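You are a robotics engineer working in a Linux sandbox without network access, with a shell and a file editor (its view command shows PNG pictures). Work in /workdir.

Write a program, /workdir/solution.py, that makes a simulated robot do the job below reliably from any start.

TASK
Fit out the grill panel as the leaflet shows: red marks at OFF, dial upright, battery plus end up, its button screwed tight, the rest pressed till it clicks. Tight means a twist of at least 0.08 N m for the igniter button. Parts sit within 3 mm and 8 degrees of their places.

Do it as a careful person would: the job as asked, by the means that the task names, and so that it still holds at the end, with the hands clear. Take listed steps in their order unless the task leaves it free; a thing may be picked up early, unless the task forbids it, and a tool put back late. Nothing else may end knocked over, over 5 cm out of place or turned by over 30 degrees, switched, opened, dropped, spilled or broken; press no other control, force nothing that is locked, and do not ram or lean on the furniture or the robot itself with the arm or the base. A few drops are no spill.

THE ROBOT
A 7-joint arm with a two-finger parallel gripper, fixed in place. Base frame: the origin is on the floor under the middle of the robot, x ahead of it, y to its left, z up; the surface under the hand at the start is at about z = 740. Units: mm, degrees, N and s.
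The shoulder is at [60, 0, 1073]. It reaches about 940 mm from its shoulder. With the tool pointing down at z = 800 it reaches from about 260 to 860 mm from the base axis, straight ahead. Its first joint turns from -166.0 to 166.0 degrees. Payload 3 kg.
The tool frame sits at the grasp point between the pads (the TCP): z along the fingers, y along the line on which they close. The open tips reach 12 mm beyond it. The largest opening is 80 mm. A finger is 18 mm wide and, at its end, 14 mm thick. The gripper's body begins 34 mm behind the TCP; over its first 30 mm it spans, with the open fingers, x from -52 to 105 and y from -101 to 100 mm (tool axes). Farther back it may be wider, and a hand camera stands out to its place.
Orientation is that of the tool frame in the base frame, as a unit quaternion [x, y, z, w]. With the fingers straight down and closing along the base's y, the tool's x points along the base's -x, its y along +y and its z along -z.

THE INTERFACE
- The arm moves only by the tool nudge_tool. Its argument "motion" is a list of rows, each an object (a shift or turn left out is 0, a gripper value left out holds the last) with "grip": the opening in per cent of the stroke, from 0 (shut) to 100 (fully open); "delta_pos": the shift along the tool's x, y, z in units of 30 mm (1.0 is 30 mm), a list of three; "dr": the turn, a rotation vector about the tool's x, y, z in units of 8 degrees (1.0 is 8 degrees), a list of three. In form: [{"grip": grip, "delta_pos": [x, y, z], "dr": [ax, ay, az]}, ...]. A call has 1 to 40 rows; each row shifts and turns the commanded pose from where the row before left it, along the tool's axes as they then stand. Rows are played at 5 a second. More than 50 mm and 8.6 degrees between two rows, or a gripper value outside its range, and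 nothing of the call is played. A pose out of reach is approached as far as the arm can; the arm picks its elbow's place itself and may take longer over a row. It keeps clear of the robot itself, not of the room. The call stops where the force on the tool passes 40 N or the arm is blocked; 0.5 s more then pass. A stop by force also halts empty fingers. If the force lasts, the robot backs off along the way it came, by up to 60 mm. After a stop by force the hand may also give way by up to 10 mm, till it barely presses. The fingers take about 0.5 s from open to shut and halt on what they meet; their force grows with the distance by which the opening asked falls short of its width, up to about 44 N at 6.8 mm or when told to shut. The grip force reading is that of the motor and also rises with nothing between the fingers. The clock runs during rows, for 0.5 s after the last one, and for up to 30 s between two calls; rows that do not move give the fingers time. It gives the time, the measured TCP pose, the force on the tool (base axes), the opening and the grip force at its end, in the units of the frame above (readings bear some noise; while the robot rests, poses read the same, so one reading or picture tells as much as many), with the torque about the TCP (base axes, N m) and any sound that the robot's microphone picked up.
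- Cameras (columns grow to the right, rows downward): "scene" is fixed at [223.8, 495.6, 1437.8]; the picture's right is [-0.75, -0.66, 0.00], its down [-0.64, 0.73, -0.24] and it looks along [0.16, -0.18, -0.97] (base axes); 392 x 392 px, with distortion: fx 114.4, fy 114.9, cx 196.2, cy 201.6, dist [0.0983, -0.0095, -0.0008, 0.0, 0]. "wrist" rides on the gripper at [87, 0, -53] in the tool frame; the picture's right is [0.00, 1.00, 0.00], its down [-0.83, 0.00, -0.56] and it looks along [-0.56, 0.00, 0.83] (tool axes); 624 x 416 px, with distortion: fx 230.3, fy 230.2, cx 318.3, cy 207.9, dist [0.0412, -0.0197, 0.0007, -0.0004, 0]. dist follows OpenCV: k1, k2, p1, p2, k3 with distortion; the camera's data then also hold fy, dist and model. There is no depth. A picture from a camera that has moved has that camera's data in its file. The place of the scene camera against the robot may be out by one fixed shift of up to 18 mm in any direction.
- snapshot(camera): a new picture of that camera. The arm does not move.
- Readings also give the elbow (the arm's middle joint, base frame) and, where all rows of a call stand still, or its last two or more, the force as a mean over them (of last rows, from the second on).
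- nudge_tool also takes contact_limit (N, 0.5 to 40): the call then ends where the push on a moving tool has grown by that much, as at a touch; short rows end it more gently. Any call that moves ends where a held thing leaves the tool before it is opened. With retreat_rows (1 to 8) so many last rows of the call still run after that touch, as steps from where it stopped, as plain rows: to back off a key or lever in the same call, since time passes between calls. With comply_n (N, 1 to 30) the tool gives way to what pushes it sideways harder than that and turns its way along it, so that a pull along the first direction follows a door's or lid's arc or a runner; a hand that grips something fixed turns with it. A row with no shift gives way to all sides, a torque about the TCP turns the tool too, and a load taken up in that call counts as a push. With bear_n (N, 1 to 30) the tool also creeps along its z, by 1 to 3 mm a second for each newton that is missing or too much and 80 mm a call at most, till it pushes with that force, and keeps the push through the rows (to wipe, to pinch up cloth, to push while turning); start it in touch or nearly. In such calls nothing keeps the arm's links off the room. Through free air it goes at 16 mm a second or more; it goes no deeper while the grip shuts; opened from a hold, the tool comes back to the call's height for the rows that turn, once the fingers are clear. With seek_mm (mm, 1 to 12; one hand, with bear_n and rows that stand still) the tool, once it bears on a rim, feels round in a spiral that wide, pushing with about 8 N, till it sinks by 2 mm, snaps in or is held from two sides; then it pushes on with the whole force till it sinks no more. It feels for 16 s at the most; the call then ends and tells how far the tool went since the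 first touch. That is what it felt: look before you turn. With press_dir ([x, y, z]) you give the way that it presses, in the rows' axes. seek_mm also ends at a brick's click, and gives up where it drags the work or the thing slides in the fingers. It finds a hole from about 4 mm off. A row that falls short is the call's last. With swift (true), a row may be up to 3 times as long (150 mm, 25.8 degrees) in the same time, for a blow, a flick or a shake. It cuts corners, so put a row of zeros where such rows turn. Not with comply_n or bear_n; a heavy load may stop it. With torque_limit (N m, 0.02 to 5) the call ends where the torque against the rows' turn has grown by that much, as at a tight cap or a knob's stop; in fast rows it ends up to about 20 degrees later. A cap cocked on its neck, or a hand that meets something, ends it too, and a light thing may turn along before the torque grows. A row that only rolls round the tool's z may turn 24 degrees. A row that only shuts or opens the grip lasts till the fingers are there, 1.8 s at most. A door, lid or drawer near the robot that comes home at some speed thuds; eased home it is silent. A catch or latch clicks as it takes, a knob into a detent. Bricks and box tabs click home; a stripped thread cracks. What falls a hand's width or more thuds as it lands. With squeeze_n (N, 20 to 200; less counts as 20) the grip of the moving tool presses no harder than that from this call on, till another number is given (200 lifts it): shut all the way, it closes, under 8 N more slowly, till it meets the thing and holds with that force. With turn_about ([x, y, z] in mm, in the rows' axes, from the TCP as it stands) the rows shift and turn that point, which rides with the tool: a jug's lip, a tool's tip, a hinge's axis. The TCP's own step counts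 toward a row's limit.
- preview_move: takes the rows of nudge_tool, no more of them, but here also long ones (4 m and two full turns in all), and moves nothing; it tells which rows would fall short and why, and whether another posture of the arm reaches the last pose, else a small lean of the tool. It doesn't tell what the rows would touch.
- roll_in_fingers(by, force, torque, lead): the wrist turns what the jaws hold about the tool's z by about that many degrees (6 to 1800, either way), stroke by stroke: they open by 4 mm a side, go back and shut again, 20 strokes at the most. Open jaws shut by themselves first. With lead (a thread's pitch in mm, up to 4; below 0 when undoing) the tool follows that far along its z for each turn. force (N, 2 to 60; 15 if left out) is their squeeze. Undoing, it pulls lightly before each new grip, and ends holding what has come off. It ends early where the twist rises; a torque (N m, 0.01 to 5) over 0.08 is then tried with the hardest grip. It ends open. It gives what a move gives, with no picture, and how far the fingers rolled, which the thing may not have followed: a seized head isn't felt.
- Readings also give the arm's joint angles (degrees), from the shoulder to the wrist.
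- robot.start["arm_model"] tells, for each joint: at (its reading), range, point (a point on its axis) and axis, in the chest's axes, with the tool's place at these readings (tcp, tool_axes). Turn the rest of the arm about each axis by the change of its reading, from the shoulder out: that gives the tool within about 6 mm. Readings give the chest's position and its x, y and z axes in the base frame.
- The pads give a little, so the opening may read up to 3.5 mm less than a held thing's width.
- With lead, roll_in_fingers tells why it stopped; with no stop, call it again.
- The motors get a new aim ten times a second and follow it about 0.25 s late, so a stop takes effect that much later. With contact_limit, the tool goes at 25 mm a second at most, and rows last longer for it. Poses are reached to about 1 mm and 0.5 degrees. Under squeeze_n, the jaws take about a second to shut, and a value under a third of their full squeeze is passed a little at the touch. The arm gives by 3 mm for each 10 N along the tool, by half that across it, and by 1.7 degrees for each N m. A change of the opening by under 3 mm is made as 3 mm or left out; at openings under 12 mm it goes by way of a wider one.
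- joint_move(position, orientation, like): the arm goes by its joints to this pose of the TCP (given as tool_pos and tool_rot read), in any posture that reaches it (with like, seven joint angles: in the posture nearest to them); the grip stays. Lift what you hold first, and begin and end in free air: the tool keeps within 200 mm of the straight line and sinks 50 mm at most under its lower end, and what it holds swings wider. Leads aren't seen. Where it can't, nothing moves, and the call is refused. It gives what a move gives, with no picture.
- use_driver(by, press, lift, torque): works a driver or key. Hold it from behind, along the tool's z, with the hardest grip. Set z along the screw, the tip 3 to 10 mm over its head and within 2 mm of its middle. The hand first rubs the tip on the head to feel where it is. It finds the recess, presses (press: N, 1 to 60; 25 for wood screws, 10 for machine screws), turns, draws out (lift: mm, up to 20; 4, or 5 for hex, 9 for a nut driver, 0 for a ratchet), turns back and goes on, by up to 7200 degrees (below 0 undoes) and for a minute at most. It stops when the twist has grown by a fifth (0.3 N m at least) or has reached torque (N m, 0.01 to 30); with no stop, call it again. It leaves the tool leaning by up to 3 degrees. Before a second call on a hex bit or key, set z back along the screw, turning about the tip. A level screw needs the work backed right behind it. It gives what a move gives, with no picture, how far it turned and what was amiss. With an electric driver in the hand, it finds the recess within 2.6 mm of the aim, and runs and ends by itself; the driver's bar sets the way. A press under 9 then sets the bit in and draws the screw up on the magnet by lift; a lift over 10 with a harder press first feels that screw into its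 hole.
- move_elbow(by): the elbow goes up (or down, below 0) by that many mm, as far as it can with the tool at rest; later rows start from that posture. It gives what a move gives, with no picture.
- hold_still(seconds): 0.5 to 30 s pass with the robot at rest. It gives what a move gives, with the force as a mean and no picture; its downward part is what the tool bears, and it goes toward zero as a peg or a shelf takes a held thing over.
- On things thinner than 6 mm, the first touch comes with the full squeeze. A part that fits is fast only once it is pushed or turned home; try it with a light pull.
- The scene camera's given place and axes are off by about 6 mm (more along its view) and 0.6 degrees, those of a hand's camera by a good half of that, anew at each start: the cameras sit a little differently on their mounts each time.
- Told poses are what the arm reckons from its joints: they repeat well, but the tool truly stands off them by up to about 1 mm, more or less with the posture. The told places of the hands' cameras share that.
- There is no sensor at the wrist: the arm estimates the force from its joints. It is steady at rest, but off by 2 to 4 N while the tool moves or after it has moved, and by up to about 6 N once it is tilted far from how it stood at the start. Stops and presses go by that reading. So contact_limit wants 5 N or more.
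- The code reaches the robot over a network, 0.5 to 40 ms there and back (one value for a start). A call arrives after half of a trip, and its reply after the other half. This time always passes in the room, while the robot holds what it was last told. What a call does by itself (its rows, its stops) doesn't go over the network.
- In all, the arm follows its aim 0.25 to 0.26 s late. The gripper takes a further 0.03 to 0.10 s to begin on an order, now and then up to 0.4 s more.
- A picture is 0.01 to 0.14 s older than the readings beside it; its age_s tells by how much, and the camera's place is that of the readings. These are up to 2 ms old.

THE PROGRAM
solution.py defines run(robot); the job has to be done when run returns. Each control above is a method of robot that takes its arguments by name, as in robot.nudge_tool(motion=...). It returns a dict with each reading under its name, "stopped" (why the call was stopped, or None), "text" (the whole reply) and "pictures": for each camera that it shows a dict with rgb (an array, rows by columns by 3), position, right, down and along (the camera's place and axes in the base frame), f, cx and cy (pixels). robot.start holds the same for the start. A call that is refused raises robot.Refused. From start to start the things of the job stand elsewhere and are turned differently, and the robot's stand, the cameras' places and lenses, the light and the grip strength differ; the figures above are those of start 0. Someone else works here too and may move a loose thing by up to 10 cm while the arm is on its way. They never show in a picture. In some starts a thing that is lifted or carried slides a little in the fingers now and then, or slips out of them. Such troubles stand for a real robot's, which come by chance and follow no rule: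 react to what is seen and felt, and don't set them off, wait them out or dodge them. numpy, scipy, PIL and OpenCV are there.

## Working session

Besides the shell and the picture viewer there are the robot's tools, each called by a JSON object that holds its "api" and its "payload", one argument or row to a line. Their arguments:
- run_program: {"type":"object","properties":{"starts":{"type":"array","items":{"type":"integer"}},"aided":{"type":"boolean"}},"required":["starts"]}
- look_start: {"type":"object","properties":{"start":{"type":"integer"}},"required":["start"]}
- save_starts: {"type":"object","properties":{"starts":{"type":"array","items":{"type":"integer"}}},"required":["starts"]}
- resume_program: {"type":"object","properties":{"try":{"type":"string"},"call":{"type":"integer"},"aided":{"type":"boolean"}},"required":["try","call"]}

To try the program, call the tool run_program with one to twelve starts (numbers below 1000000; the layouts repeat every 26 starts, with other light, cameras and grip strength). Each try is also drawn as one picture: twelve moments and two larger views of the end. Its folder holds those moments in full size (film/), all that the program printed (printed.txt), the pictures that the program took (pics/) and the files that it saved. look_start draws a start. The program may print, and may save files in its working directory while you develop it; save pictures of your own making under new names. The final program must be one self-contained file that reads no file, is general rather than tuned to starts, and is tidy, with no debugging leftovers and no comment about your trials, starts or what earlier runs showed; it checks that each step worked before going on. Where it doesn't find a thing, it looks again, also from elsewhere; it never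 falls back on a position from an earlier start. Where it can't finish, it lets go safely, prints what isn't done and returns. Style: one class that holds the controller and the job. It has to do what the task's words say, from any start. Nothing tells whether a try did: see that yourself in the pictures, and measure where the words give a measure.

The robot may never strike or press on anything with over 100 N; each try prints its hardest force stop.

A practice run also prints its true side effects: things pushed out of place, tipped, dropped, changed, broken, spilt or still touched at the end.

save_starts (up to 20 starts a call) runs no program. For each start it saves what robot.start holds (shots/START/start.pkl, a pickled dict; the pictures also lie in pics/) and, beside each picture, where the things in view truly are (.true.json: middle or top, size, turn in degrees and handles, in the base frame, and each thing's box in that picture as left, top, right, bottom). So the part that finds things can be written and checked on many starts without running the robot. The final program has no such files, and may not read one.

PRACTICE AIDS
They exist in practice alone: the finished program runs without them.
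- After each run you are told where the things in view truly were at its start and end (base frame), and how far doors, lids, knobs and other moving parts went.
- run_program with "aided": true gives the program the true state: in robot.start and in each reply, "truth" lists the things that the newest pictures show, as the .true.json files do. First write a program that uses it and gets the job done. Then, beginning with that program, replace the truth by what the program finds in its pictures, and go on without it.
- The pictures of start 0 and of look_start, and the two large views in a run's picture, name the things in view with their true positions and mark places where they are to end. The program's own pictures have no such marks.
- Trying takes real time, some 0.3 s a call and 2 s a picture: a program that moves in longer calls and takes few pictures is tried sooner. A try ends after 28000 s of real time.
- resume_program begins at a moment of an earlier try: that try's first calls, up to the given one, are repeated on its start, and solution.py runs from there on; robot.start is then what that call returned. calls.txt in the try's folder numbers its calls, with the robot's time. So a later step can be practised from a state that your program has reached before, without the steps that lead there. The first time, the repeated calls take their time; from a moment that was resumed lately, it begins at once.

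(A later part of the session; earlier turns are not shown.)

```bash
cd /workdir && cat src/b_motion.py src/b_travel.py
```

```text
class GrillPanelFitter:
    """The controller of the arm, its sight and the job."""

    def __init__(self, robot):
        self.robot = robot
        self.reply = robot.start
        self.mount_error = np.eye(4)
        self.table_z = 740.0
        self.panel = None
        self.furniture = []
        self.things = []
        self.gone = []
        self.fitted = []
        self.held = None
        self.dropped = None
        self.placed = None
        self.clicked = False
        self.unclear = []
        self.mishaps = []
        model = robot.start["arm_model"]
        chest = np.array(robot.start["chest position"], float)
        home = shift(np.array(model["tcp"]) + chest)
        home[:3, :3] = Rotation.from_matrix(np.array(model["tool_axes"]).T).as_matrix()
        self.arm = Record(at=np.array(model["at"], float), limits=np.array(model["range"], float),
                          points=np.array(model["point"]) + chest, axes=unit(model["axis"]), home=home)
        self.shoulder = self.arm.points[0]

    # ------------------------------------------------------------ readings

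    @property
    def tool(self):
        pose = shift(self.reply["tool_pos"])
        pose[:3, :3] = Rotation.from_quat(self.reply["tool_rot"]).as_matrix()
        return pose

    @property
    def joints(self):
        return np.array(self.reply["joint angles"], float)

    @property
    def width(self):
        return float(self.reply["grip_width"])

    def call(self, name, **arguments):
        """Use one of the robot's controls, note what is heard, and watch the hold on the part."""
        try:
            self.reply = getattr(self.robot, name)(**arguments)
        except self.robot.Refused as refusal:
            raise Failure(f"a move was refused: {refusal}") from refusal
        self.clicked |= any(line.startswith("heard") and "snap" in line for line in self.reply["text"].splitlines())
        if self.held is not None and "left the tool" in (self.reply["stopped"] or ""):
            self.reply = self.robot.hold_still(seconds=0.8)
        if self.held is not None and self.width < max(self.held.width - 5, 1.2):
            kind, self.held.width = self.held.kind, self.width
            if self.width < 1.2:
                self.dropped, self.held = Record(kind=kind, pose=self.tool @ self.held.pose), None
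            raise Failure(f"the {kind} slipped in the fingers")
        return self.reply

    def look(self, camera="wrist"):
        picture = self.robot.snapshot(camera=camera)["pictures"][camera]
        return self.make_view(picture, camera == "wrist")

    # ---------------------------------------------------------- kinematics

    def forward(self, joints):
        """The tool's pose, and a point and the direction of each joint's axis."""
        pose, points, axes = np.eye(4), [], []
        for point, axis, by in zip(self.arm.points, self.arm.axes, np.radians(joints - self.arm.at)):
            points.append(apply(pose, point))
            axes.append(pose[:3, :3] @ axis)
            step = np.eye(4)
            step[:3, :3] = cv2.Rodrigues(axis * by)[0]
            step[:3, 3] = point - step[:3, :3] @ point
            pose = pose @ step
        return pose @ self.arm.home, np.array(points), np.array(axes)

    def solve(self, target, seed):
        """Joint angles near the seed that reach the target, or None."""
        low, high = (self.arm.limits + JOINT_MARGINS).T
        joints = np.clip(seed, low, high)
        for step in range(40):
            pose, points, axes = self.forward(joints)
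            error = np.r_[(target[:3, 3] - pose[:3, 3]) / 300,
                          cv2.Rodrigues(target[:3, :3] @ pose[:3, :3].T)[0].ravel()]
            size = np.linalg.norm(error)
            if size < 1e-3 and step > 5:
                return joints
            if step == 20 and size > 0.08:
                return None
            jacobian = np.vstack([np.cross(axes, pose[:3, 3] - points).T / 300, axes.T])
            inverse = jacobian.T @ np.linalg.inv(jacobian @ jacobian.T + (1e-4 + 0.02 * size) * np.eye(6))
            ease = (np.maximum(low + 20 - joints, 0) - np.maximum(joints - high + 20, 0)) * 0.5
            ease[2] -= 0.15 * joints[2]
            change = np.degrees(inverse @ error) + (ease - inverse @ (jacobian @ ease)) * (step < 14)
            joints = np.clip(joints + change * min(1, 25 / max(np.abs(change).max(), 1e-9)), low, high)
        return None

    def postures(self, target):
        """Postures with the elbow up that reach the target; near the shoulder the wrist swings aside."""
        reach = np.linalg.norm(apply(target, [0, 0, -207]) - self.shoulder)
        if reach > 800:
            return
        bearing = heading(target[:3, 3] - self.shoulder)
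        roll = bearing - heading(np.cross(target[:3, 1], UP))
        side = (turn(z=-bearing) @ target)[1, 2]
        seeds = [(bearing - swivel - 20 * side, 25, swivel, 110, 60 * side, 50, roll) for swivel in (0, 35, -35)]
        aside = [(bearing + swing / 6, 15, 0, 155, swing, 10, roll - 0.85 * swing) for swing in (80, -80)]
        for seed in aside + seeds if reach < 350 else seeds + aside if reach < 400 else seeds:
            joints = self.solve(target, np.r_[seed[:6], wrap(seed[6] + 45) - 45])
            if joints is not None and abs(joints[2]) < 70 and abs(joints[4]) < 150 and joints[1] > -45:
                yield joints

    def posture(self, target):
        return next(self.postures(target), None)

    def strain(self, joints):
        """How awkward a posture is: 0 when easy, about 1 when near a limit."""
        low, high = (self.arm.limits + JOINT_MARGINS).T
        near = np.maximum(1 - np.minimum(joints - low, high - joints) / 20, 0)
        return float((near ** 2).sum() + (joints[2] / 90) ** 2 + (joints[4] / 130) ** 2)

    def go_by_joints(self, target, joints):
        self.call("joint_move", position=target[:3, 3].tolist(), like=joints.tolist(),
                  orientation=Rotation.from_matrix(target[:3, :3]).as_quat().tolist())
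        if gap(self.tool, target)[0] > 10:
            raise Failure(f"the hand did not get to its place: {self.reply['stopped']}")

    def rows_to(self, target, step):
        """Rows for a straight move of the tool."""
        move = inv(self.tool) @ target
        way, spin = move[:3, 3], turn_of(move)
        count = max(1, int(np.ceil(max(np.linalg.norm(way) / step, np.linalg.norm(spin) / 6))))
        return [{"delta_pos": (turn(*(spin * k / count))[:3, :3].T @ way / count / 30).tolist(),
                 "dr": (spin / count / 8).tolist()} for k in range(count)]

    def glide(self, target, step=30.0, **options):
        """Move straight to the target; True if nothing stopped the move."""
        rows = self.rows_to(target, step)
        for first in range(0, len(rows), 40):
            if self.call("nudge_tool", motion=rows[first:first + 40], **options)["stopped"]:
                return False
        return True

    def close_in(self, target, way, distances, contact_limit):
        """Near the target in stages, from the side way; each takes out the error left by the last."""
        return all(self.glide(shift(way * distance) @ target, 4.0, contact_limit=contact_limit) for distance in distances)

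    def bear(self, force, rows=6, **options):
        """Push straight down with this force."""
        self.call("nudge_tool", motion=[{}] * rows, bear_n=force, press_dir=(-self.tool[2, :3]).tolist(), **options)

    def open_to(self, width):
        self.call("nudge_tool", motion=[{"grip": float(np.clip(width / 0.8, 0, 100))}])

    # ------------------------------------------------------ keeping clear

    def arm_blocks(self, joints):
        _, points, axes = self.forward(joints)
        return [rod(points[3], points[5], 85),
                rod(points[5] - 70 * axes[5], points[5] + 70 * axes[5], 62),
                rod(points[5] - 135 * axes[5], points[5] + 135 * axes[5], 45),
                rod(points[1], points[3], 80)]

    def room(self, tool, obstacles, width=None, joints=None, load=()):
        """The least clearance of the hand, the arm and the load (blocks in the tool's frame)."""
        blocks = hand_blocks(tool, self.width if width is None else width)
        blocks += [(tool @ pose, half, rounded) for pose, half, rounded in load]
        if joints is not None:
            blocks += self.arm_blocks(joints)
        return float(clearances(blocks, obstacles).min())

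    def sweep_is_clear(self, start, end, obstacles, load):
        """Whether the straight way between two postures keeps well off everything."""
        count = int(np.abs(end - start).max() / 4) + 3
        for share in np.linspace(0, 1, count):
            joints = start + (end - start) * share
            wanted = 12 + min(25 * min(share, 1 - share) * count / 4, 13)
            if self.room(self.forward(joints)[0], obstacles, joints=joints, load=load) < wanted:
                return False
        return True

    def stations(self, tool, joints, obstacles, load):
        """Poses in free air, with their postures, from which a straight move reaches the tool's pose."""
        inward = unit((self.shoulder - tool[:3, 3]) * [1, 1, 0])
        floor = min(self.room(tool, obstacles, load=load), 3.0) - 1.5
        found = []
        for way in (UP, -tool[:3, 2], unit(UP + inward)):
            posture = joints
            for length in (0, 15, 30, 50, 70, 100, 130, 160):
                pose = shift(way * length) @ tool
                posture = self.solve(pose, posture) if length else posture
                if posture is None or np.abs(posture - joints).max() > 50:
                    break
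                clear = self.room(pose, obstacles, joints=posture, load=load)
                if clear < floor and length:
                    break
                clear = min(clear, self.room(pose, [self.layer(LOW_FLIGHT)], load=load))
                if clear > 13 and length in (0, 30, 70, 100, 160) and (length or not found):
                    found.append((length, pose, posture))
        return sorted(found, key=lambda station: station[0])

    def travel(self, target, joints=None):
        """Bring the tool to a pose near the work, round all that is known to be in the way."""
        joints = self.posture(target) if joints is None else joints
        if joints is None:
            raise Failure("a pose is out of reach")
        obstacles, load = self.obstacles(), self.load()
        ends = self.stations(target, joints, obstacles, load)
        for _ in range(4 if ends else 0):
            starts = self.stations(self.tool, self.joints, obstacles, load)
            pairs = sorted(((a, b) for a in starts for b in ends), key=lambda pair: pair[0][0] + pair[1][0])
            for detour in (False, True):
                for (rise, first, start), (descent, last, end) in pairs:
                    way = [start] + [self.tucked(q) for q in (start, end) if detour] + [end]
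                    if all(self.sweep_is_clear(a, b, obstacles + [self.layer(LOW_FLIGHT)], load) for a, b in zip(way, way[1:])):
                        if rise:
                            self.move(first)
                        self.sweep(way, last)
                        if descent:
                            self.move(target)
                        return
            self.back_off()
        raise Failure("no clear way to a pose")

    def back_off(self):
        """Rise a little, and toward the middle of the arm's reach if there is room."""
        outward = (self.tool[:3, 3] - self.shoulder) * [1, 1, 0]
        rise = UP * np.clip(self.table_z + 300 - self.tool[2, 3], 0, 40)
        level = unit(outward) * np.clip(520 - np.linalg.norm(outward), -50, 50)
        target = max((shift(step) @ self.tool for step in (rise + level, rise)),
                     key=lambda tool: min(self.room(tool, self.obstacles(), load=self.load()), 15))
        self.glide(target, 5, contact_limit=20)

    @staticmethod
    def tucked(joints):
        """A posture with the hand high and near, on the same side."""
        return np.array([joints[0] + joints[2] * np.cos(np.radians(joints[1])), -5, 0, 140, 0, 45, joints[6]])

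    def sweep(self, way, last):
        for start, end in zip(way, way[1:]):
            count = int(np.max(np.abs(end - start) / [50, 40, 60, 50, 70, 70, 170])) + 1
            for share in np.arange(1, count + 1) / count:
                joints = start + (end - start) * share
                self.go_by_joints(last if end is way[-1] and share == 1 else self.forward(joints)[0], joints)

    def move(self, target, step=25.0):
        if not self.glide(target, step):
            raise Failure("the hand was stopped on its way: " + self.reply["stopped"])

    def aim(self, point, distance, choices):
        """A pose and posture from which the wrist camera has a free view of the point.

        The choices are pairs of the bearing of the view and its steepness, best first.
        """
        obstacles, load = self.obstacles(), self.load()
        for bearing, steepness in choices:
            tool = downward(bearing, 56 - steepness)
            tool = shift(point - apply(tool @ MOUNT, [0, 0, distance])) @ tool
            sight = rod(*apply(tool @ MOUNT, [[0, 0, 0], [0, 0, distance - 45]]), 8)
            if self.room(tool, obstacles, load=load) > 15 and clearances([sight], self.furniture).min() > 0:
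                joints = self.posture(tool)
                if joints is not None and self.room(tool, obstacles, joints=joints, load=load) > 15:
                    return tool, joints
        return None

    def look_at(self, point, distance, choices):
        """A picture of the point, or None where the camera cannot get to see it."""
        aim = self.aim(point, distance, choices)
        if aim is None:
            return None
        try:
            self.travel(*aim)
        except Failure:
            return None
        return self.look()

    def layer(self, height):
        """The table and the air over it up to this height."""
        return block(np.eye(4), (-2000, 2000), (-2000, 2000), (self.table_z - 1000, self.table_z + height))

    def obstacles(self, without=None):
        """Blocks for all that is known to be in the way, the table first."""
        return [self.layer(0)] + self.furniture + [b for thing in self.things + self.fitted if thing is not without
                                                   for b in blocks_of(thing.kind, thing.pose)]

    def load(self):
        return [] if self.held is None else blocks_of(self.held.kind, self.held.pose)
```

```bash
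cd /workdir && cat src/f_grasp.py
```

```text
    # ------------------------------------------------------ planning grasps

    @staticmethod
    def grasp(kind, centre, back, closing, approach, width, cost=0.0):
        """A hold on a part, in its frame: the pads close on centre, with the TCP so far back from it."""
        pose = shift(centre - back * approach)
        pose[:3, :3] = np.c_[np.cross(closing, approach), closing, approach]
        return Record(pose=pose, centre=centre, width=width, span=np.ptp(corners_of(kind) @ closing), cost=cost)

    @staticmethod
    def closings(widths):
        """Level lines along which the fingers can close on an upright part, with its widths."""
        step = 15 if len(widths) == 1 else 90
        return [(np.r_[polar(1, a), 0], widths[a // 90 % len(widths)]) for a in range(0, 360, step)]

    def grasps_from_above(self, thing):
        grip = GRIPS[thing.kind]
        return [self.grasp(thing.kind, UP * height, 0, closing, -UP, width, (height - grip.above[0]) / 4)
                for closing, width in self.closings(grip.above_widths) for height in grip.above]

    def leaning_grasps(self, thing, back=3):
        """Grasps that close along a level line and lean about it."""
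        grip, up = GRIPS[thing.kind], thing.pose[2, :3]
        if thing.tilt % 180:
            level = unit(np.cross(UP, up))
            across = int(abs(level[1]) > abs(level[0])) % len(grip.side_widths)
            if len(grip.side_widths) > 1:
                level = np.eye(3)[across]
            closings, leans = [(level * sign, grip.side_widths[across]) for sign in (1, -1)], range(-57, 58, 3)
        else:
            closings, leans = self.closings(grip.side_widths), (0, -12, 12, -23, 23, -32, 32, -40, 40, -47, 47)
        found = []
        for closing, width in closings:
            for lean in leans:
                approach = turn(*closing * lean)[:3, :3] @ -unit(up - closing * (up @ closing))
                found.append(self.grasp(thing.kind, UP * grip.side, back, closing, approach, width))
        return found

    def makeshift_grasps(self, thing):
        """Grasps that only serve to move a hemmed-in part: with the very tips, or end to end."""
        grasps = [grasp for back in (9, 15) for grasp in self.leaning_grasps(thing, back)
                  if angle((thing.pose @ grasp.pose)[:3, 2], -UP) < 25]
        if thing.tilt % 180 and thing.kind != "thermometer":
            up, height = thing.pose[2, :3], HEIGHTS[thing.kind]
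            for closing in (unit(UP - up * up[2]) * sign for sign in (1, -1)):
                grasps += [self.grasp(thing.kind, UP * height / 2, back, closing, turn(*closing * lean)[:3, :3] @ -up, height)
                           for back in (3, 9, 15) for lean in (0, 10, -10, 20, -20)]
        return grasps

    def level_under(self, point):
        x, y, _ = apply(inv(self.panel), point)
        return self.panel[2, 3] if abs(x) < PANEL_SIZE[0] / 2 and abs(y) < PANEL_SIZE[1] / 2 else self.table_z

    def raised(self, grasp, pose):
        """The grasp moved up so that the finger tips stay off what the part rests on."""
        tool = pose @ grasp.pose
        lowest = apply(tool, [[9, 0, 12], [-9, 0, 12]])[:, 2].min()
        lift = max(0.0, self.level_under(tool[:3, 3]) + 2.0 - lowest)
        return Record(**{**vars(grasp), "pose": shift(pose[2, :3] * lift) @ grasp.pose})

    def access(self, pose, grasp, obstacles):
        """Cost, opening and posture for taking or leaving a part at a pose; None if it cannot be done."""
        tool = pose @ grasp.pose

        def spare(opening):
            room = clearances(hand_blocks(tool, opening), obstacles) - HAND_MARGINS
            room[FINGER_BLOCKS, 0] += 8 * (room[FINGER_BLOCKS, 0] > 0)
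            return room

        shut = spare(grasp.width).min()
        if shut < 0:
            return None
        for play in (11, 7, 4):
            opening = min(80, grasp.span + 2 * play)
            wide = spare(opening)[FINGER_BLOCKS].min()
            if wide > (1.5 if play > 4 else 0):
                break
        else:
            return None
        if min(self.room(tool @ shift(0, 0, -STANDOFF * share), obstacles, opening) for share in (0.3, 0.6, 1)) < 3:
            return None
        joints = self.posture(tool)
        if joints is None or clearances(self.arm_blocks(joints), obstacles).min() < 8:
            return None
        if any(self.solve(near, joints) is None for near in (tool @ shift(0, 0, -STANDOFF), shift(0, 0, 35) @ tool)):
            return None
        cost = self.strain(joints) + (11 - play) / 10 + 2.5 / (min(shut, wide) + 2)
        cost += 2 * sum(distance < 10 and turned < 25 for distance, turned in (gap(tool, bad) for bad in self.mishaps))
        return Record(cost=cost, opening=opening, joints=joints, tool=tool)

    def plans(self, thing, grasps, goals, enough=6):
        """Ways to take the thing and bring it to one of goals(grasp), the best first."""
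        obstacles, boxy = self.obstacles(without=thing), len(GRIPS[thing.kind].side_widths) > 1
        picks = []
        for grasp in grasps:
            grasp = self.raised(grasp, thing.pose)
            options = goals(grasp)
            pick = self.access(thing.pose, grasp, obstacles) if options else None
            if pick is not None:
                leans = np.array([angle((pose @ grasp.pose)[:3, 2], -UP) for pose in (thing.pose, options[0].pose)])
                picks.append((grasp.cost + pick.cost + options[0].cost + ((leans / 50) ** 2).sum(), grasp, options))
        plans = []
        for cost, grasp, options in sorted(picks, key=lambda pick: pick[0]):
            found = len(plans)
            for goal in options:
                final = self.raised(grasp, goal.pose)
                x, _, z = apply(inv(final.pose), final.centre)
                if abs(x) > 7.5 or z > (16 if boxy else 10.5):
                    continue
                place = self.access(goal.pose, final, obstacles)
                pick = place and self.access(thing.pose, final, obstacles)
                if pick:
                    plans.append(Record(cost=cost + place.cost + goal.cost - options[0].cost,
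                                        grasp=final, pick=pick, place=place, goal=goal))
                if len(plans) > found + 5:
                    break
            enough -= len(plans) > found
            if not enough:
                break
        return sorted(plans, key=lambda plan: plan.cost)

    def room_at(self, spots, thing):
        """How far from these spots on the table the nearest other thing is."""
        return clearances([block(shift(spot), (-1, 1), (-1, 1), (2, 10)) for spot in spots],
                          self.obstacles(without=thing)[1:]).min(1)

    def free_spots(self, thing):
        """Places on the table with room all round, within easy reach."""
        spots = apply(self.table, [(x, y, 0) for x in range(-480, 481, 30) for y in range(-260, -119, 28)])
        reach, room = np.linalg.norm((spots - self.shoulder)[:, :2], axis=1), self.room_at(spots, thing)
        merit = (np.minimum(room, 120) - 0.4 * np.maximum(np.abs(reach - 500) - 60, 0)
                 - 0.04 * np.linalg.norm(spots - middle_of(thing), axis=1))
        chosen = []
        for k in np.argsort(-merit):
            if room[k] > 45 and len(chosen) < 4 and all(np.linalg.norm(spots[k] - spot) > 70 for spot in chosen):
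                chosen.append(spots[k])
        return chosen

    def laid_down(self, thing, tilt, spots):
        """Goals for a grasp: the part turned about the line of the fingers to this tilt, on these spots.

        Where the hand would have to lean too far, the part is left a little short and settles by itself.
        """
        def turned(grasp):
            level = heading(grasp.pose[:3, 1])
            for short in (0, 4, 8, 12) if thing.kind != "battery" else (0, 3):
                spin, held = min(((spin, resting(thing.kind, tilt + short * np.sign(thing.tilt - tilt), spin))
                                  for spin in (90 - level, -90 - level)), key=lambda way: (way[1] @ grasp.pose)[2, 2])
                tool = held @ grasp.pose
                tool[2, 3] = self.table_z + max(tool[2, 3], 17)
                if clearances(hand_blocks(tool, 0)[:FINGER_BLOCKS.start], [self.layer(0)]).min() > 4 and tool[2, 2] < -0.5:
                    return held, resting(thing.kind, tilt, spin), (short / 7) ** 2
            return None

        def goals(grasp):
            way = (as_it_lies, as_it_lies, 0.0) if tilt == thing.tilt else turned(grasp)
            if way is None:
                return []
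            held, settled, cost = way
            facing = heading(np.cross((held @ grasp.pose)[:3, 1], UP))
            frames = [shift(spot) @ turn(z=heading(spot - self.shoulder) + by - facing)
                      for spot in spots for by in (0, 45, -45, 90, -90, 135, -135, 180)]
            return [Record(pose=frame @ held, settled=frame @ settled, tilt=tilt, cost=cost) for frame in frames]

        foot = apply(thing.pose, corners_of(thing.kind))[:, 2].min()
        as_it_lies = shift(*-middle_of(thing)[:2], -foot) @ thing.pose
        return goals

    def plan_fitting(self, thing, seats):
        """The best way to bring the thing straight to one of its seats, or None."""
        most = SEATS[thing.kind].lean
        plans = self.plans(thing, self.grasps_from_above(thing), lambda grasp: seats) if thing.tilt < 1 else []
        if most and not plans:
            grasps = [grasp for grasp in self.leaning_grasps(thing) if angle(grasp.pose[:3, 2], -UP) < most]
            plans = self.plans(thing, grasps, lambda grasp: seats)
        return plans[0] if plans else None

    def plan_staging(self, thing, seats, ahead=2):
        """The best way to set the thing down so that it can be fitted from there, in a move or two."""
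        spots, now = self.free_spots(thing), (thing.pose, thing.tilt)
        tilts = [tilt for tilt, _, _ in RESTS[thing.kind] if thing.tilt - 100 < tilt < thing.tilt - 10
                 and (thing.kind, tilt) != ("thermometer", 0) or tilt == thing.tilt and ahead == 2]
        if (thing.kind, thing.tilt) == ("thermometer", 0):
            tilts = [54]
        ways = [(tilt, self.leaning_grasps) for tilt in tilts] + [(thing.tilt, self.makeshift_grasps)] * (thing.tilt in tilts)
        for tilt, grasps in ways:
            tried = []
            for plan in self.plans(thing, grasps(thing), self.laid_down(thing, tilt, spots), enough=4):
                if len(tried) < 6 and all(gap(plan.goal.settled, pose)[1] > 30 for pose in tried):
                    tried.append(plan.goal.settled)
                    thing.pose, thing.tilt = plan.goal.settled, tilt
                    useful = tilt == 0 < now[1] or self.plan_fitting(thing, seats) or ahead and self.plan_staging(thing, seats, ahead - 1)
                    thing.pose, thing.tilt = now
                    if useful:
                        return plan
        return None

    # --------------------------------------------------- taking and leaving

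    def confirm(self, thing):
        """A last look before the grasp, unless such a look has already misled at this spot."""
        before = middle_of(thing)
        if any(np.linalg.norm(before - spot) < 6 for spot in self.unclear):
            return
        view = self.look()
        self.forget_moved([view])
        self.explain([view], before, 110)
        if thing not in self.things or self.refine(thing, [view]) < 0.3 or np.linalg.norm(middle_of(thing) - before) > 3.5:
            self.unclear.append(before)
            raise Failure(f"the {thing.kind} is no longer where it was")

    def grip(self, thing, plan):
        """Close the fingers on the thing as planned."""
        self.open_to(plan.pick.opening)
        back = plan.pick.tool @ shift(0, 0, -STANDOFF)
        self.travel(back, self.solve(back, plan.pick.joints))
        self.confirm(thing)
        tool = thing.pose @ plan.grasp.pose
        if self.room(tool, self.obstacles(without=thing)[1:]) < -1:
            raise Failure(f"something has come too near the {thing.kind}")
        reached = self.close_in(tool, -tool[:3, 2], (22, 8, 0), 10)
        pose = inv(self.tool) @ thing.pose
        if reached:
            self.open_to(0)
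        if not reached or abs(self.width + 1 - plan.grasp.width) > 3.5:
            self.mishaps.append(tool)
            self.open_to(plan.pick.opening)
            self.move(back, 10)
            raise Failure(f"the {thing.kind} was missed" if reached else f"the fingers met something by the {thing.kind}")
        self.things, self.fitted = ([other for other in group if other is not thing] for group in (self.things, self.fitted))
        self.held = Record(kind=thing.kind, pose=shift(0, -apply(pose, plan.grasp.centre)[1], 0) @ pose, width=self.width)

    def lift(self):
        self.move(shift(0, 0, 35) @ self.tool, 8)

    def holding_at(self, pose):
        """The tool's pose that has the held part at this pose."""
        return pose @ inv(self.held.pose)

    def carry(self, pose, joints):
        tool = self.holding_at(pose)
        self.travel(tool, self.solve(tool, joints))

    def let_go(self, opening):
        """Open the fingers and draw them back."""
        self.held = None
        self.open_to(opening)
        self.glide(self.tool @ shift(0, 0, -STANDOFF), 5, contact_limit=12)

    def set_down(self, plan):
        """Put the held part on the table as planned."""
        goal = plan.goal
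        self.carry(shift(0, 0, 35) @ goal.pose, plan.place.joints)
        self.close_in(self.holding_at(goal.pose), UP, (12, -6), 6)
        self.things.append(Record(kind=self.held.kind, pose=goal.settled, tilt=goal.tilt, rolls=False, score=0.0))
        self.let_go(plan.place.opening)

    def put_aside(self):
        """Leave the held part on a free spot of the table, the way it hangs in the fingers."""
        part, opening = Record(kind=self.held.kind, pose=self.tool @ self.held.pose), min(80, self.width + 24)
        at = self.tool[:3, 3]
        for by in (0, 45, -45, 90, -90, 135, -135, 180):
            for spot in self.free_spots(part):
                tool = shift(spot) @ turn(z=heading(spot - self.shoulder) - heading(at - self.shoulder) + by) @ shift(-at) @ self.tool
                tool = shift(0, 0, -self.room(tool, [self.layer(0)], load=self.load())) @ tool
                above = shift(0, 0, 45) @ tool
                joints = self.posture(above) if self.room(tool, self.obstacles()[1:], opening) > 5 else None
                if joints is not None and self.solve(tool, joints) is not None:
                    self.travel(above, joints)
                    self.close_in(tool, UP, (-6,), 6)
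                    self.dropped = Record(kind=part.kind, pose=self.tool @ self.held.pose, tilt=0, rolls=False, score=0.0)
                    self.things.append(self.dropped)
                    self.let_go(opening)
                    return
        raise Failure(f"there is no room to put the {part.kind} down")

    def reach_top(self, thing, top):
        """Bring the shut finger tips down on a point of a thing; gives the pose at which they should touch."""
        obstacles = self.obstacles(without=thing)
        tools = [shift(top + UP * TIP) @ downward(bearing, lean) for lean in (0, 12, -12, 24) for bearing in range(0, 360, 30)]
        for tool in sorted(tools, key=lambda tool: gap(tool, self.tool)[1] + 50 * angle(tool[:3, 2], -UP)):
            above = shift(0, 0, 35) @ tool
            joints = self.posture(above) if self.room(tool, obstacles, 0) > 3 else None
            if joints is not None and self.solve(tool, joints) is not None:
                self.open_to(0)
                self.travel(above, joints)
                self.close_in(tool, UP, (10, -8), 6)
                return tool
        raise Failure(f"the {thing.kind} cannot be reached")

    def drag_free(self, thing):
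        """Slide a thing that cannot be gripped toward open room, with the finger tips on top of it."""
        middle, corners = middle_of(thing), apply(thing.pose, corners_of(thing.kind))
        self.reach_top(thing, corners[corners[:, 2] > corners[:, 2].max() - 1.5].mean(0))
        obstacles, best = self.obstacles(without=thing)[1:], (-np.inf, None)
        for bearing in range(0, 360, 20):
            step = np.r_[polar(50, bearing), 0]
            ways = [shift(step * share + UP) for share in (0.3, 0.6, 1)]
            room = [min(self.room(way @ self.tool, obstacles, 0), clearances(blocks_of(thing.kind, way @ thing.pose), obstacles).min())
                    for way in ways]
            score = (10 * min(min(room), 0) + min(self.room_at([(middle + step) * [1, 1, 0] + UP * self.table_z], thing)[0], 70)
                     - 0.3 * abs(np.linalg.norm((middle + step - self.shoulder)[:2]) - 520))
            best = max(best, (score, step), key=lambda pair: pair[0])
        self.bear(6)
        self.call("nudge_tool", motion=self.rows_to(shift(best[1]) @ self.tool, 4), bear_n=6,
                  press_dir=(-self.tool[2, :3]).tolist())
        thing.pose = shift(best[1]) @ thing.pose
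        self.lift()
```

```bash
cd /workdir && cat src/g_job.py src/a_models.py
```

```text
    # ------------------------------------------------------------- fitting

    def mounted(self, without=None):
        """The panel and what is fitted to it, as bodies, the lowest first."""
        return [(PANEL, self.panel)] + [(FITTED_SHAPES[part.kind], part.pose) for part in self.fitted if part is not without]

    def measure_held(self, view):
        """Fit the held part's place between the pads, down which it may have slid."""
        kind, held = self.held.kind, view.tool @ self.held.pose
        pads = shift(apply(view.tool, [0, 0, 3])) @ turn(z=heading(view.tool[:3, 1]) - 90)
        spin = 4.0 if len(GRIPS[kind].above_widths) == 1 else 0.3

        def fit(start, side, height, reaches=(7, 4, 2, 1.5)):
            return self.fit_edges([view], SHAPES[kind], lambda x: pads @ twist(x[:6]) @ inv(pads) @ start @ turn(z=x[6]),
                                  np.array([side, 0.3, height, 0.2, 1.0, 0.01, spin]), self.mounted(), reaches=reaches)

        still = fit(held, 0.3, 0.15, (4, 2, 1.5))
        slid = max((fit(shift(0, 0, -slide) @ held, 0.3, 1.5) for slide in (3, 6, 9, 13)), key=lambda seen: seen.share)
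        best = slid if slid.share > still.share + 0.04 else still
        free = fit(best.pose, 2.0, 1.5)
        best = free if free.share > best.share + 0.06 else best
        if best.share < 0.4:
            raise Failure(f"the {kind} hangs askew in the fingers")
        self.held.pose = inv(view.tool) @ best.pose

    def panel_error(self, view):
        """How far the panel stands from where the arm, in this posture, reckons it."""
        hiding = self.mounted()[1:] + [(PANEL[-len(VALVES):], self.panel), (SHAPES[self.held.kind], view.tool @ self.held.pose)]
        seen = self.fit_edges([view], PANEL[:-len(VALVES)], lambda x: shift(x) @ self.panel, np.array([0.2, 0.2, 0.1]),
                              before=hiding, reaches=(3, 1.5))
        return seen.pose @ inv(self.panel)

    def height_over(self, seat):
        return (self.tool @ self.held.pose)[2, 3] - seat[2, 3]

    def lower_into(self, seat, rim, width):
        """Lower the held part, feeling for the way wherever it is stopped; True once the seat has caught it."""
        caught = SEATS[self.held.kind].caught
        depth = 0 if self.held.kind == "battery" else -4
        self.close_in(self.holding_at(seat), UP, (rim + 13, rim + 7, rim + 2.5, depth), 8)
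        for _ in range(3):
            met = self.height_over(seat)
            if met < caught:
                return True
            self.bear(12, seek_mm=width)
            if self.clicked or self.height_over(seat) < caught:
                return True
            if self.height_over(seat) > met - 1.8:
                break
            self.glide(shift(0, 0, depth - self.height_over(seat)) @ self.tool, 2.5, contact_limit=8)
        return False

    def enter(self, plan):
        """Bring the held part into its place, as far as it goes under a light push."""
        kind = self.held.kind
        rim = SEATS[kind].rim - SEATS[kind].left
        hover = shift(0, 0, rim + (32 if kind == "bezel" else 22))
        self.carry(hover @ plan.goal.pose, plan.place.joints)
        for attempt, yaw in enumerate((0, 0, 3, -3)):
            view = self.look()
            self.measure_held(view)
            seat = self.panel_error(view) @ plan.goal.pose @ turn(z=yaw)
            self.glide(hover @ self.holding_at(seat), 8)
            if self.lower_into(seat, rim, 3 + min(attempt, 2)):
                return
            self.move(shift(0, 0, hover[2, 3] - self.height_over(seat)) @ self.tool, 8)
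        self.mishaps.append(plan.place.tool)
        raise Failure(f"the {kind} did not go into its place")

    def press(self, most):
        """Push down, harder and harder, till a click is heard or the hardest push moves nothing."""
        for force in (15, 23, most, most, most):
            before = self.tool[2, 3]
            self.bear(force, 8)
            if self.clicked or force == most and before - self.tool[2, 3] < 0.7:
                break
        self.bear(6)

    def press_with_tips(self, part):
        """Press on top of a part with the finger tips, and note how low it then sits."""
        tool = self.reach_top(part, apply(part.pose, [0, 0, HEIGHTS[part.kind]]))
        self.press(SEATS[part.kind].push)
        part.pose = shift(0, 0, self.tool[2, 3] - tool[2, 3]) @ part.pose
        self.move(shift(0, 0, STANDOFF) @ self.tool)

    def screw(self):
        """Screw the held button down till it is tight, and see that the housing stays home."""
        self.held = None
        self.tighten(1440)
        self.open_to(0)
        self.press(SEATS["button"].push)
        self.tighten(90)

    def tighten(self, by):
        for _ in range(2):
            stopped = self.call("roll_in_fingers", by=by, force=20, torque=TIGHT, lead=THREAD_PITCH)["stopped"] or ""
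            if "twist" in stopped:
                return
            if "nothing" in stopped:
                break
        raise Failure("the button does not come tight")

    def leave_in(self, kind, seat):
        """From now on, reckon with a part in this seat."""
        home = seat.pose @ shift(0, 0, SEATS[kind].home - SEATS[kind].left)
        self.placed = Record(kind=kind, pose=home, home=home, seat=seat, tilt=0, fast=False, presses=0)
        self.fitted.append(self.placed)

    def fit(self, thing, plan):
        """Take a part, put it in its seat and push or screw it home."""
        kind, seat = thing.kind, plan.goal
        in_seat = thing is self.placed and thing.pose[2, 3] - seat.pose[2, 3] < SEATS[kind].caught
        self.grip(thing, plan)
        self.placed, self.clicked = None, False
        if in_seat:
            skew = turn_of(inv(thing.pose) @ seat.pose)[2]
            self.glide(thing.pose @ turn(z=skew) @ inv(thing.pose) @ self.tool, torque_limit=0.6)
        else:
            self.lift()
            self.enter(plan)
        if kind not in ("battery", "button"):
            self.press(SEATS[kind].push)
        self.leave_in(kind, seat)
        if kind == "button":
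            self.screw()
        self.placed.fast = self.clicked or not SEATS[kind].clicks
        self.let_go(plan.place.opening)

    def fit_seated(self, part, views, high, skew=0.0):
        """Fit the pictures of a part in its seat, starting from this height and turn."""
        start, seat = part.home @ shift(0, 0, high) @ turn(z=skew), SEATS[part.kind]
        shape = shape_above(part.kind, seat.hidden - seat.home - high)
        play = np.array([0.2, 0.2, 2, 0.3, 0.3, 8]) if high < 2 else np.array([1, 1, 2, 2, 2, 8])
        seen = self.fit_edges(views, shape, lambda x: start @ twist(x), play, self.mounted(part))
        seen.high = seen.pose[2, 3] - part.home[2, 3]
        seen.skew = turn_of(inv(part.home) @ seen.pose)[2] if len(seat.yaws) < 5 else 0.0
        return seen

    def examine(self, part):
        """How a part sits in its seat; if it does not look right at once, it is measured from two more sides."""
        seen = self.fit_seated(part, [self.look()], 0)
        if seen.share > 0.6 and abs(seen.high) < FLUSH and abs(seen.skew) < STRAIGHT:
            return seen
        seat = SEATS[part.kind]
        views = self.views_of(apply(part.home, [0, 0, HEIGHTS[part.kind]]), 150)
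        if not views:
            return seen
        seen = max((self.fit_seated(part, views, high) for high in np.arange(0, seat.rim - seat.home + 3, 3)),
                   key=lambda other: other.share)
        return max([seen] + [self.fit_seated(part, views, seen.high, skew) for skew in (-16, -8, 8, 16)], key=lambda other: other.share)

    def settle(self, part):
        """See that the part is home and straight, and help it where it is not; True if all is well."""
        seat, seen = SEATS[part.kind], self.examine(part)
        if seen.share < 0.48:
            self.fitted.remove(part)
            self.placed = None
            self.search_for(part)
            raise Failure(f"the {part.kind} is not in its place")
        part.pose = seen.pose
        straight = abs(seen.skew) < STRAIGHT
        if straight and seen.high < (2.5 if part.presses or not seat.clicks else FLUSH) and part.fast:
            part.pose = part.home
            return True
        if straight and seat.clicks and seen.high < seat.caught and part.presses < 2:
            part.presses += 1
            self.press_with_tips(part)
            part.fast = self.clicked or part.pose[2, 3] - part.home[2, 3] < 0.7 or part.presses == 2
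            return False
        plan = self.plan_fitting(part, [part.seat])
        if plan is None:
            raise Failure(f"the {part.kind} does not sit right and cannot be gripped")
        self.unclear.append(middle_of(part))
        self.fit(part, plan)
        return False

    # ------------------------------------------------------------- the job

    def missing(self, kind):
        return COUNTS[kind] - sum(thing.kind == kind for thing in self.things + self.fitted)

    def search_for(self, lost):
        """See where a part has gone: first where it was last, then all over."""
        spot = middle_of(lost)
        self.inspect(np.r_[spot[:2], self.level_under(spot) + 15])
        for looks in SURVEYS:
            if self.missing(lost.kind) > 0:
                self.survey(looks)

    def recover(self, seats):
        """After a mishap: put aside what is held, and follow up a dropped part, which may be in its seat."""
        if self.held is not None:
            self.put_aside()
        if self.dropped is not None:
            dropped, self.dropped = self.dropped, None
            seat = min(seats, key=lambda seat: gap(seat.pose, dropped.pose)[1])
            if np.linalg.norm((middle_of(dropped) - seat.pose[:3, 3])[:2]) < 15:
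                self.leave_in(dropped.kind, seat)
                self.placed.fast = dropped.kind in ("bezel", "battery")
            else:
                self.search_for(dropped)

    def bring(self, thing, seats):
        """Fit a loose part if it lies well for that, else make it lie better."""
        plan = self.plan_fitting(thing, seats)
        if plan is not None:
            self.fit(thing, plan)
            return
        plan = self.plan_staging(thing, seats)
        if plan is None:
            self.drag_free(thing)
        else:
            self.grip(thing, plan)
            self.lift()
            self.set_down(plan)

    def do_step(self, kind, place):
        """Fit one part; gives what stopped that, if anything."""
        seats = [Record(pose=self.panel @ shift(*place, SEATS[kind].left) @ turn(z=yaw), cost=0.0) for yaw in SEATS[kind].yaws]
        trouble = "it could not be brought home"
        self.placed = self.dropped = None
        for _ in range(TRIES):
            try:
                self.recover(seats)
                if self.placed is None:
                    thing = self.find(kind)
                    if thing is None:
                        return "it was not found"
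                    self.bring(thing, seats)
                if self.placed is not None and self.settle(self.placed):
                    return None
            except Failure as failure:
                trouble = str(failure)
        return trouble

    def withdraw(self):
        """End with empty fingers, well clear of the work."""
        try:
            if self.held is not None:
                self.put_aside()
            self.back_off()
        except Failure as failure:
            print(f"Not done: clearing the hand away: {failure}")

    def run(self):
        try:
            self.find_panel()
            self.survey(SURVEYS[0])
        except Failure as failure:
            print(f"Not done: the whole job: {failure}")
            return
        undone = []
        for kind, place in STEPS:
            trouble = "the part under it is not fitted" if place in undone else self.do_step(kind, place)
            if trouble:
                undone.append(place)
                print(f"Not done: the {kind}: {trouble}")
        self.withdraw()


def run(robot):
    GrillPanelFitter(robot).run()

def finger_shape(width, side):
    """One finger, drawn out along the tool's x; its outline is in (-z, y) of the tool."""
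    def piece(points, half, colour):
        points = np.array(points, float) + [0, width / 2]
        return prism(points if side > 0 else points[::-1] * [1, -1], -half, half, colour)

    return [piece([(-9.4, 9.3), (6.2, 9.3), (6.2, 14.2), (-9.4, 14.2)], 8.8, FINGER),
            piece([(6.2, 7.3), (21, 16.5), (21, 25.5), (6.2, 15.2)], 10.4, FINGER),
            piece([(21, 11.5), (45, 11.5), (45, 25.5), (21, 25.5)], 10.4, FINGER),
            piece([(-9.4, 0), (6.2, 0), (6.2, 2), (-9.4, 2)], 8.8, FLANK),
            piece([(-9.4, 2), (6.2, 2), (6.2, 9.3), (-9.4, 9.3)], 8.8, BLACK)]


PANEL_SIZE = (449.2, 119.0, 55.0)
VALVES = (-100.0, -20.0, 60.0)
STEM_HEIGHT = 24.0
DIAL_HOLE = -175.0
IGNITER_HOLE = 130.0
ROCKER_HOLES = {"red rocker": (190.0, -28.0), "blue rocker": (190.0, 28.0)}
PANEL = ([prism(divided(oblong(*PANEL_SIZE[:2]), 10), -PANEL_SIZE[2], 0, FLANK, STEEL),
          prism(ring(4.8, DIAL_HOLE, corners=16), 0, 0, BLACK),
          prism(oblong(23.0, 23.0, IGNITER_HOLE), 0, 0, CUT)]
         + [prism(oblong(19.7, 27.3, *hole), 0, 0, CUT) for hole in ROCKER_HOLES.values()]
         + [prism(oblong(31.6, 24.2, x), 0, 0, CUT) for x in VALVES]
         + [prism(ring(3.75, x, corners=16), 0, STEM_HEIGHT, YELLOW) for x in VALVES])

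SHINY = (METAL, CUT, FINGER)
EDGE_TRUST = 1.0 - np.eye(16)
for pair, trust in {(METAL, TABLE): 0.4, (METAL, BLACK): 0.3, (METAL, WHITE): 0.3, (FLANK, TABLE): 0.0,
                    (FLANK, BLACK): 0.0, (FLANK, FINGER): 0.0, (YELLOW, CUT): 0.0, (FINGER, TABLE): 0.0,
                    (RIBS, METAL): 0.3, (RIBS, BLACK): 0.3, (RIBS, FLANK): 0.0}.items():
    EDGE_TRUST[pair] = EDGE_TRUST[pair[::-1]] = trust

JOINT_MARGINS = np.array([[5, -5], [5, -5], [5, -5], [27, -4], [5, -5], [6, -6], [7, -7]], float)
MOUNT = shift(87.9, 1.15, -53.4)
MOUNT[:3, :3] = np.array([[0, 1, 0], [-0.8290, 0, -0.5592], [-0.5592, 0, 0.8290]]).T
MOUNT[:3, :3] = Rotation.from_matrix(MOUNT[:3, :3]).as_matrix()


def downward(bearing, lean=0.0):
    """Fingers down with the camera behind them, seen along bearing; a lean swings them ahead."""
    return turn(z=bearing) @ turn(y=180 - lean)

COLOURS = {TABLE: (135, 102, 78), BLACK: (45, 45, 48), RED: (200, 45, 40), BLUE: (35, 65, 160),
           YELLOW: (190, 150, 50), WHITE: (210, 210, 212), WOOD: (150, 105, 55), STEEL: (170, 175, 185),
           FLANK: (90, 75, 62), RIBS: (55, 55, 58)}


def block(pose, xs, ys, zs, rounded=False):
    """A box, or a cylinder about z, that spans these ranges of the frame pose."""
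    ranges = np.array([xs, ys, zs], float)
    return pose @ shift(ranges.mean(1)), (ranges[:, 1] - ranges[:, 0]) / 2, rounded


def rod(start, end, radius):
    pose = shift(start)
    pose[:3, :3] = Rotation.align_vectors([end - start], [UP])[0].as_matrix()
    return block(pose, (-radius, radius), (-radius, radius), (0, np.linalg.norm(end - start)), True)


def hand_blocks(tool, width):
    half = width / 2
    blocks = [block(tool, (-27, 27), (-106, 106), (-72, -33.5)),
              block(tool, (-36, 36), (-106, 106), (-130, -72)),
              block(tool, (-55, 0), (-23, 23), (-88, -43)),
              block(tool @ shift(87, 0, -53) @ turn(y=-34), (-14, 9.5), (-20, 20), (-30, 4)),
              block(tool, (20, 95), (-10, 10), (-100, -58)),
              block(tool, (-28, 28), (-105, 80), (-170, -105)),
              block(tool, (-52, 52), (-52, 52), (-275, -100), True)]
    for side in (1, -1):
        blocks += [block(tool, (-9, 9), sorted([side * half, side * (half + 14)]), (-6, 12)),
                   block(tool, (-11, 11), sorted([side * (half + 7), side * (half + 21)]), (-14, -3)),
                   block(tool, (-12, 12), sorted([side * (half + 10), side * (half + 26)]), (-34, -12))]
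    return blocks


def clearances(these, those):
    """A lower bound on the distance from each of these blocks to each of those."""
    (pose_a, half_a, round_a), (pose_b, half_b, round_b) = (map(np.array, zip(*b)) for b in (these, those))
    count = (len(these), len(those))
    axes_a = np.broadcast_to(pose_a[:, None, :3, :3].swapaxes(2, 3), count + (3, 3))
    axes_b = np.broadcast_to(pose_b[None, :, :3, :3].swapaxes(2, 3), count + (3, 3))
    between = (pose_b[None, :, :3, 3] - pose_a[:, None, :3, 3])[:, :, None]
    corner = np.clip(between @ axes_a.swapaxes(2, 3), -half_a[:, None, None], half_a[:, None, None]) @ axes_a
    ways = np.concatenate([axes_a, axes_b, between - corner,
                           np.cross(axes_a[:, :, :, None], axes_b[:, :, None]).reshape(count + (9, 3)),
                           np.cross(axes_b[:, :, 2:], np.cross(between - corner, axes_b[:, :, 2:])),
                           np.cross(axes_a[:, :, 2:], np.cross(between, axes_a[:, :, 2:]))], 2)
    valid = np.linalg.norm(ways, axis=-1) > 1e-3
    ways = unit(ways)
    apart = np.abs((ways * between).sum(-1))
    for axes, half, rounded in ((axes_a, half_a[:, None, None], round_a[:, None, None]),
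                                (axes_b, half_b[None, :, None], round_b[None, :, None])):
        spans = np.abs(ways @ axes.swapaxes(2, 3)) * half
        apart -= spans[..., 2] + np.where(rounded, np.hypot(spans[..., 0], spans[..., 1]), spans[..., 0] + spans[..., 1])
    return np.where(valid, apart, -1e3).max(-1)



CALIBRATION_LOOKS = (((0, 0, 0), 250, ((0, 72), (0, 62), (0, 54))),
                     ((-90, 0, 0), 160, ((-80, 62), (-60, 62), (-40, 62))),
                     ((-20, 0, 0), 210, ((180, 75), (160, 80), (-160, 80), (140, 75), (-140, 75))),
                     ((130, 0, 0), 160, ((80, 62), (60, 62), (40, 62))),
                     ((20, 0, 0), 165, ((0, 66), (0, 56))))


class Failure(Exception):
    """A step did not work."""
```

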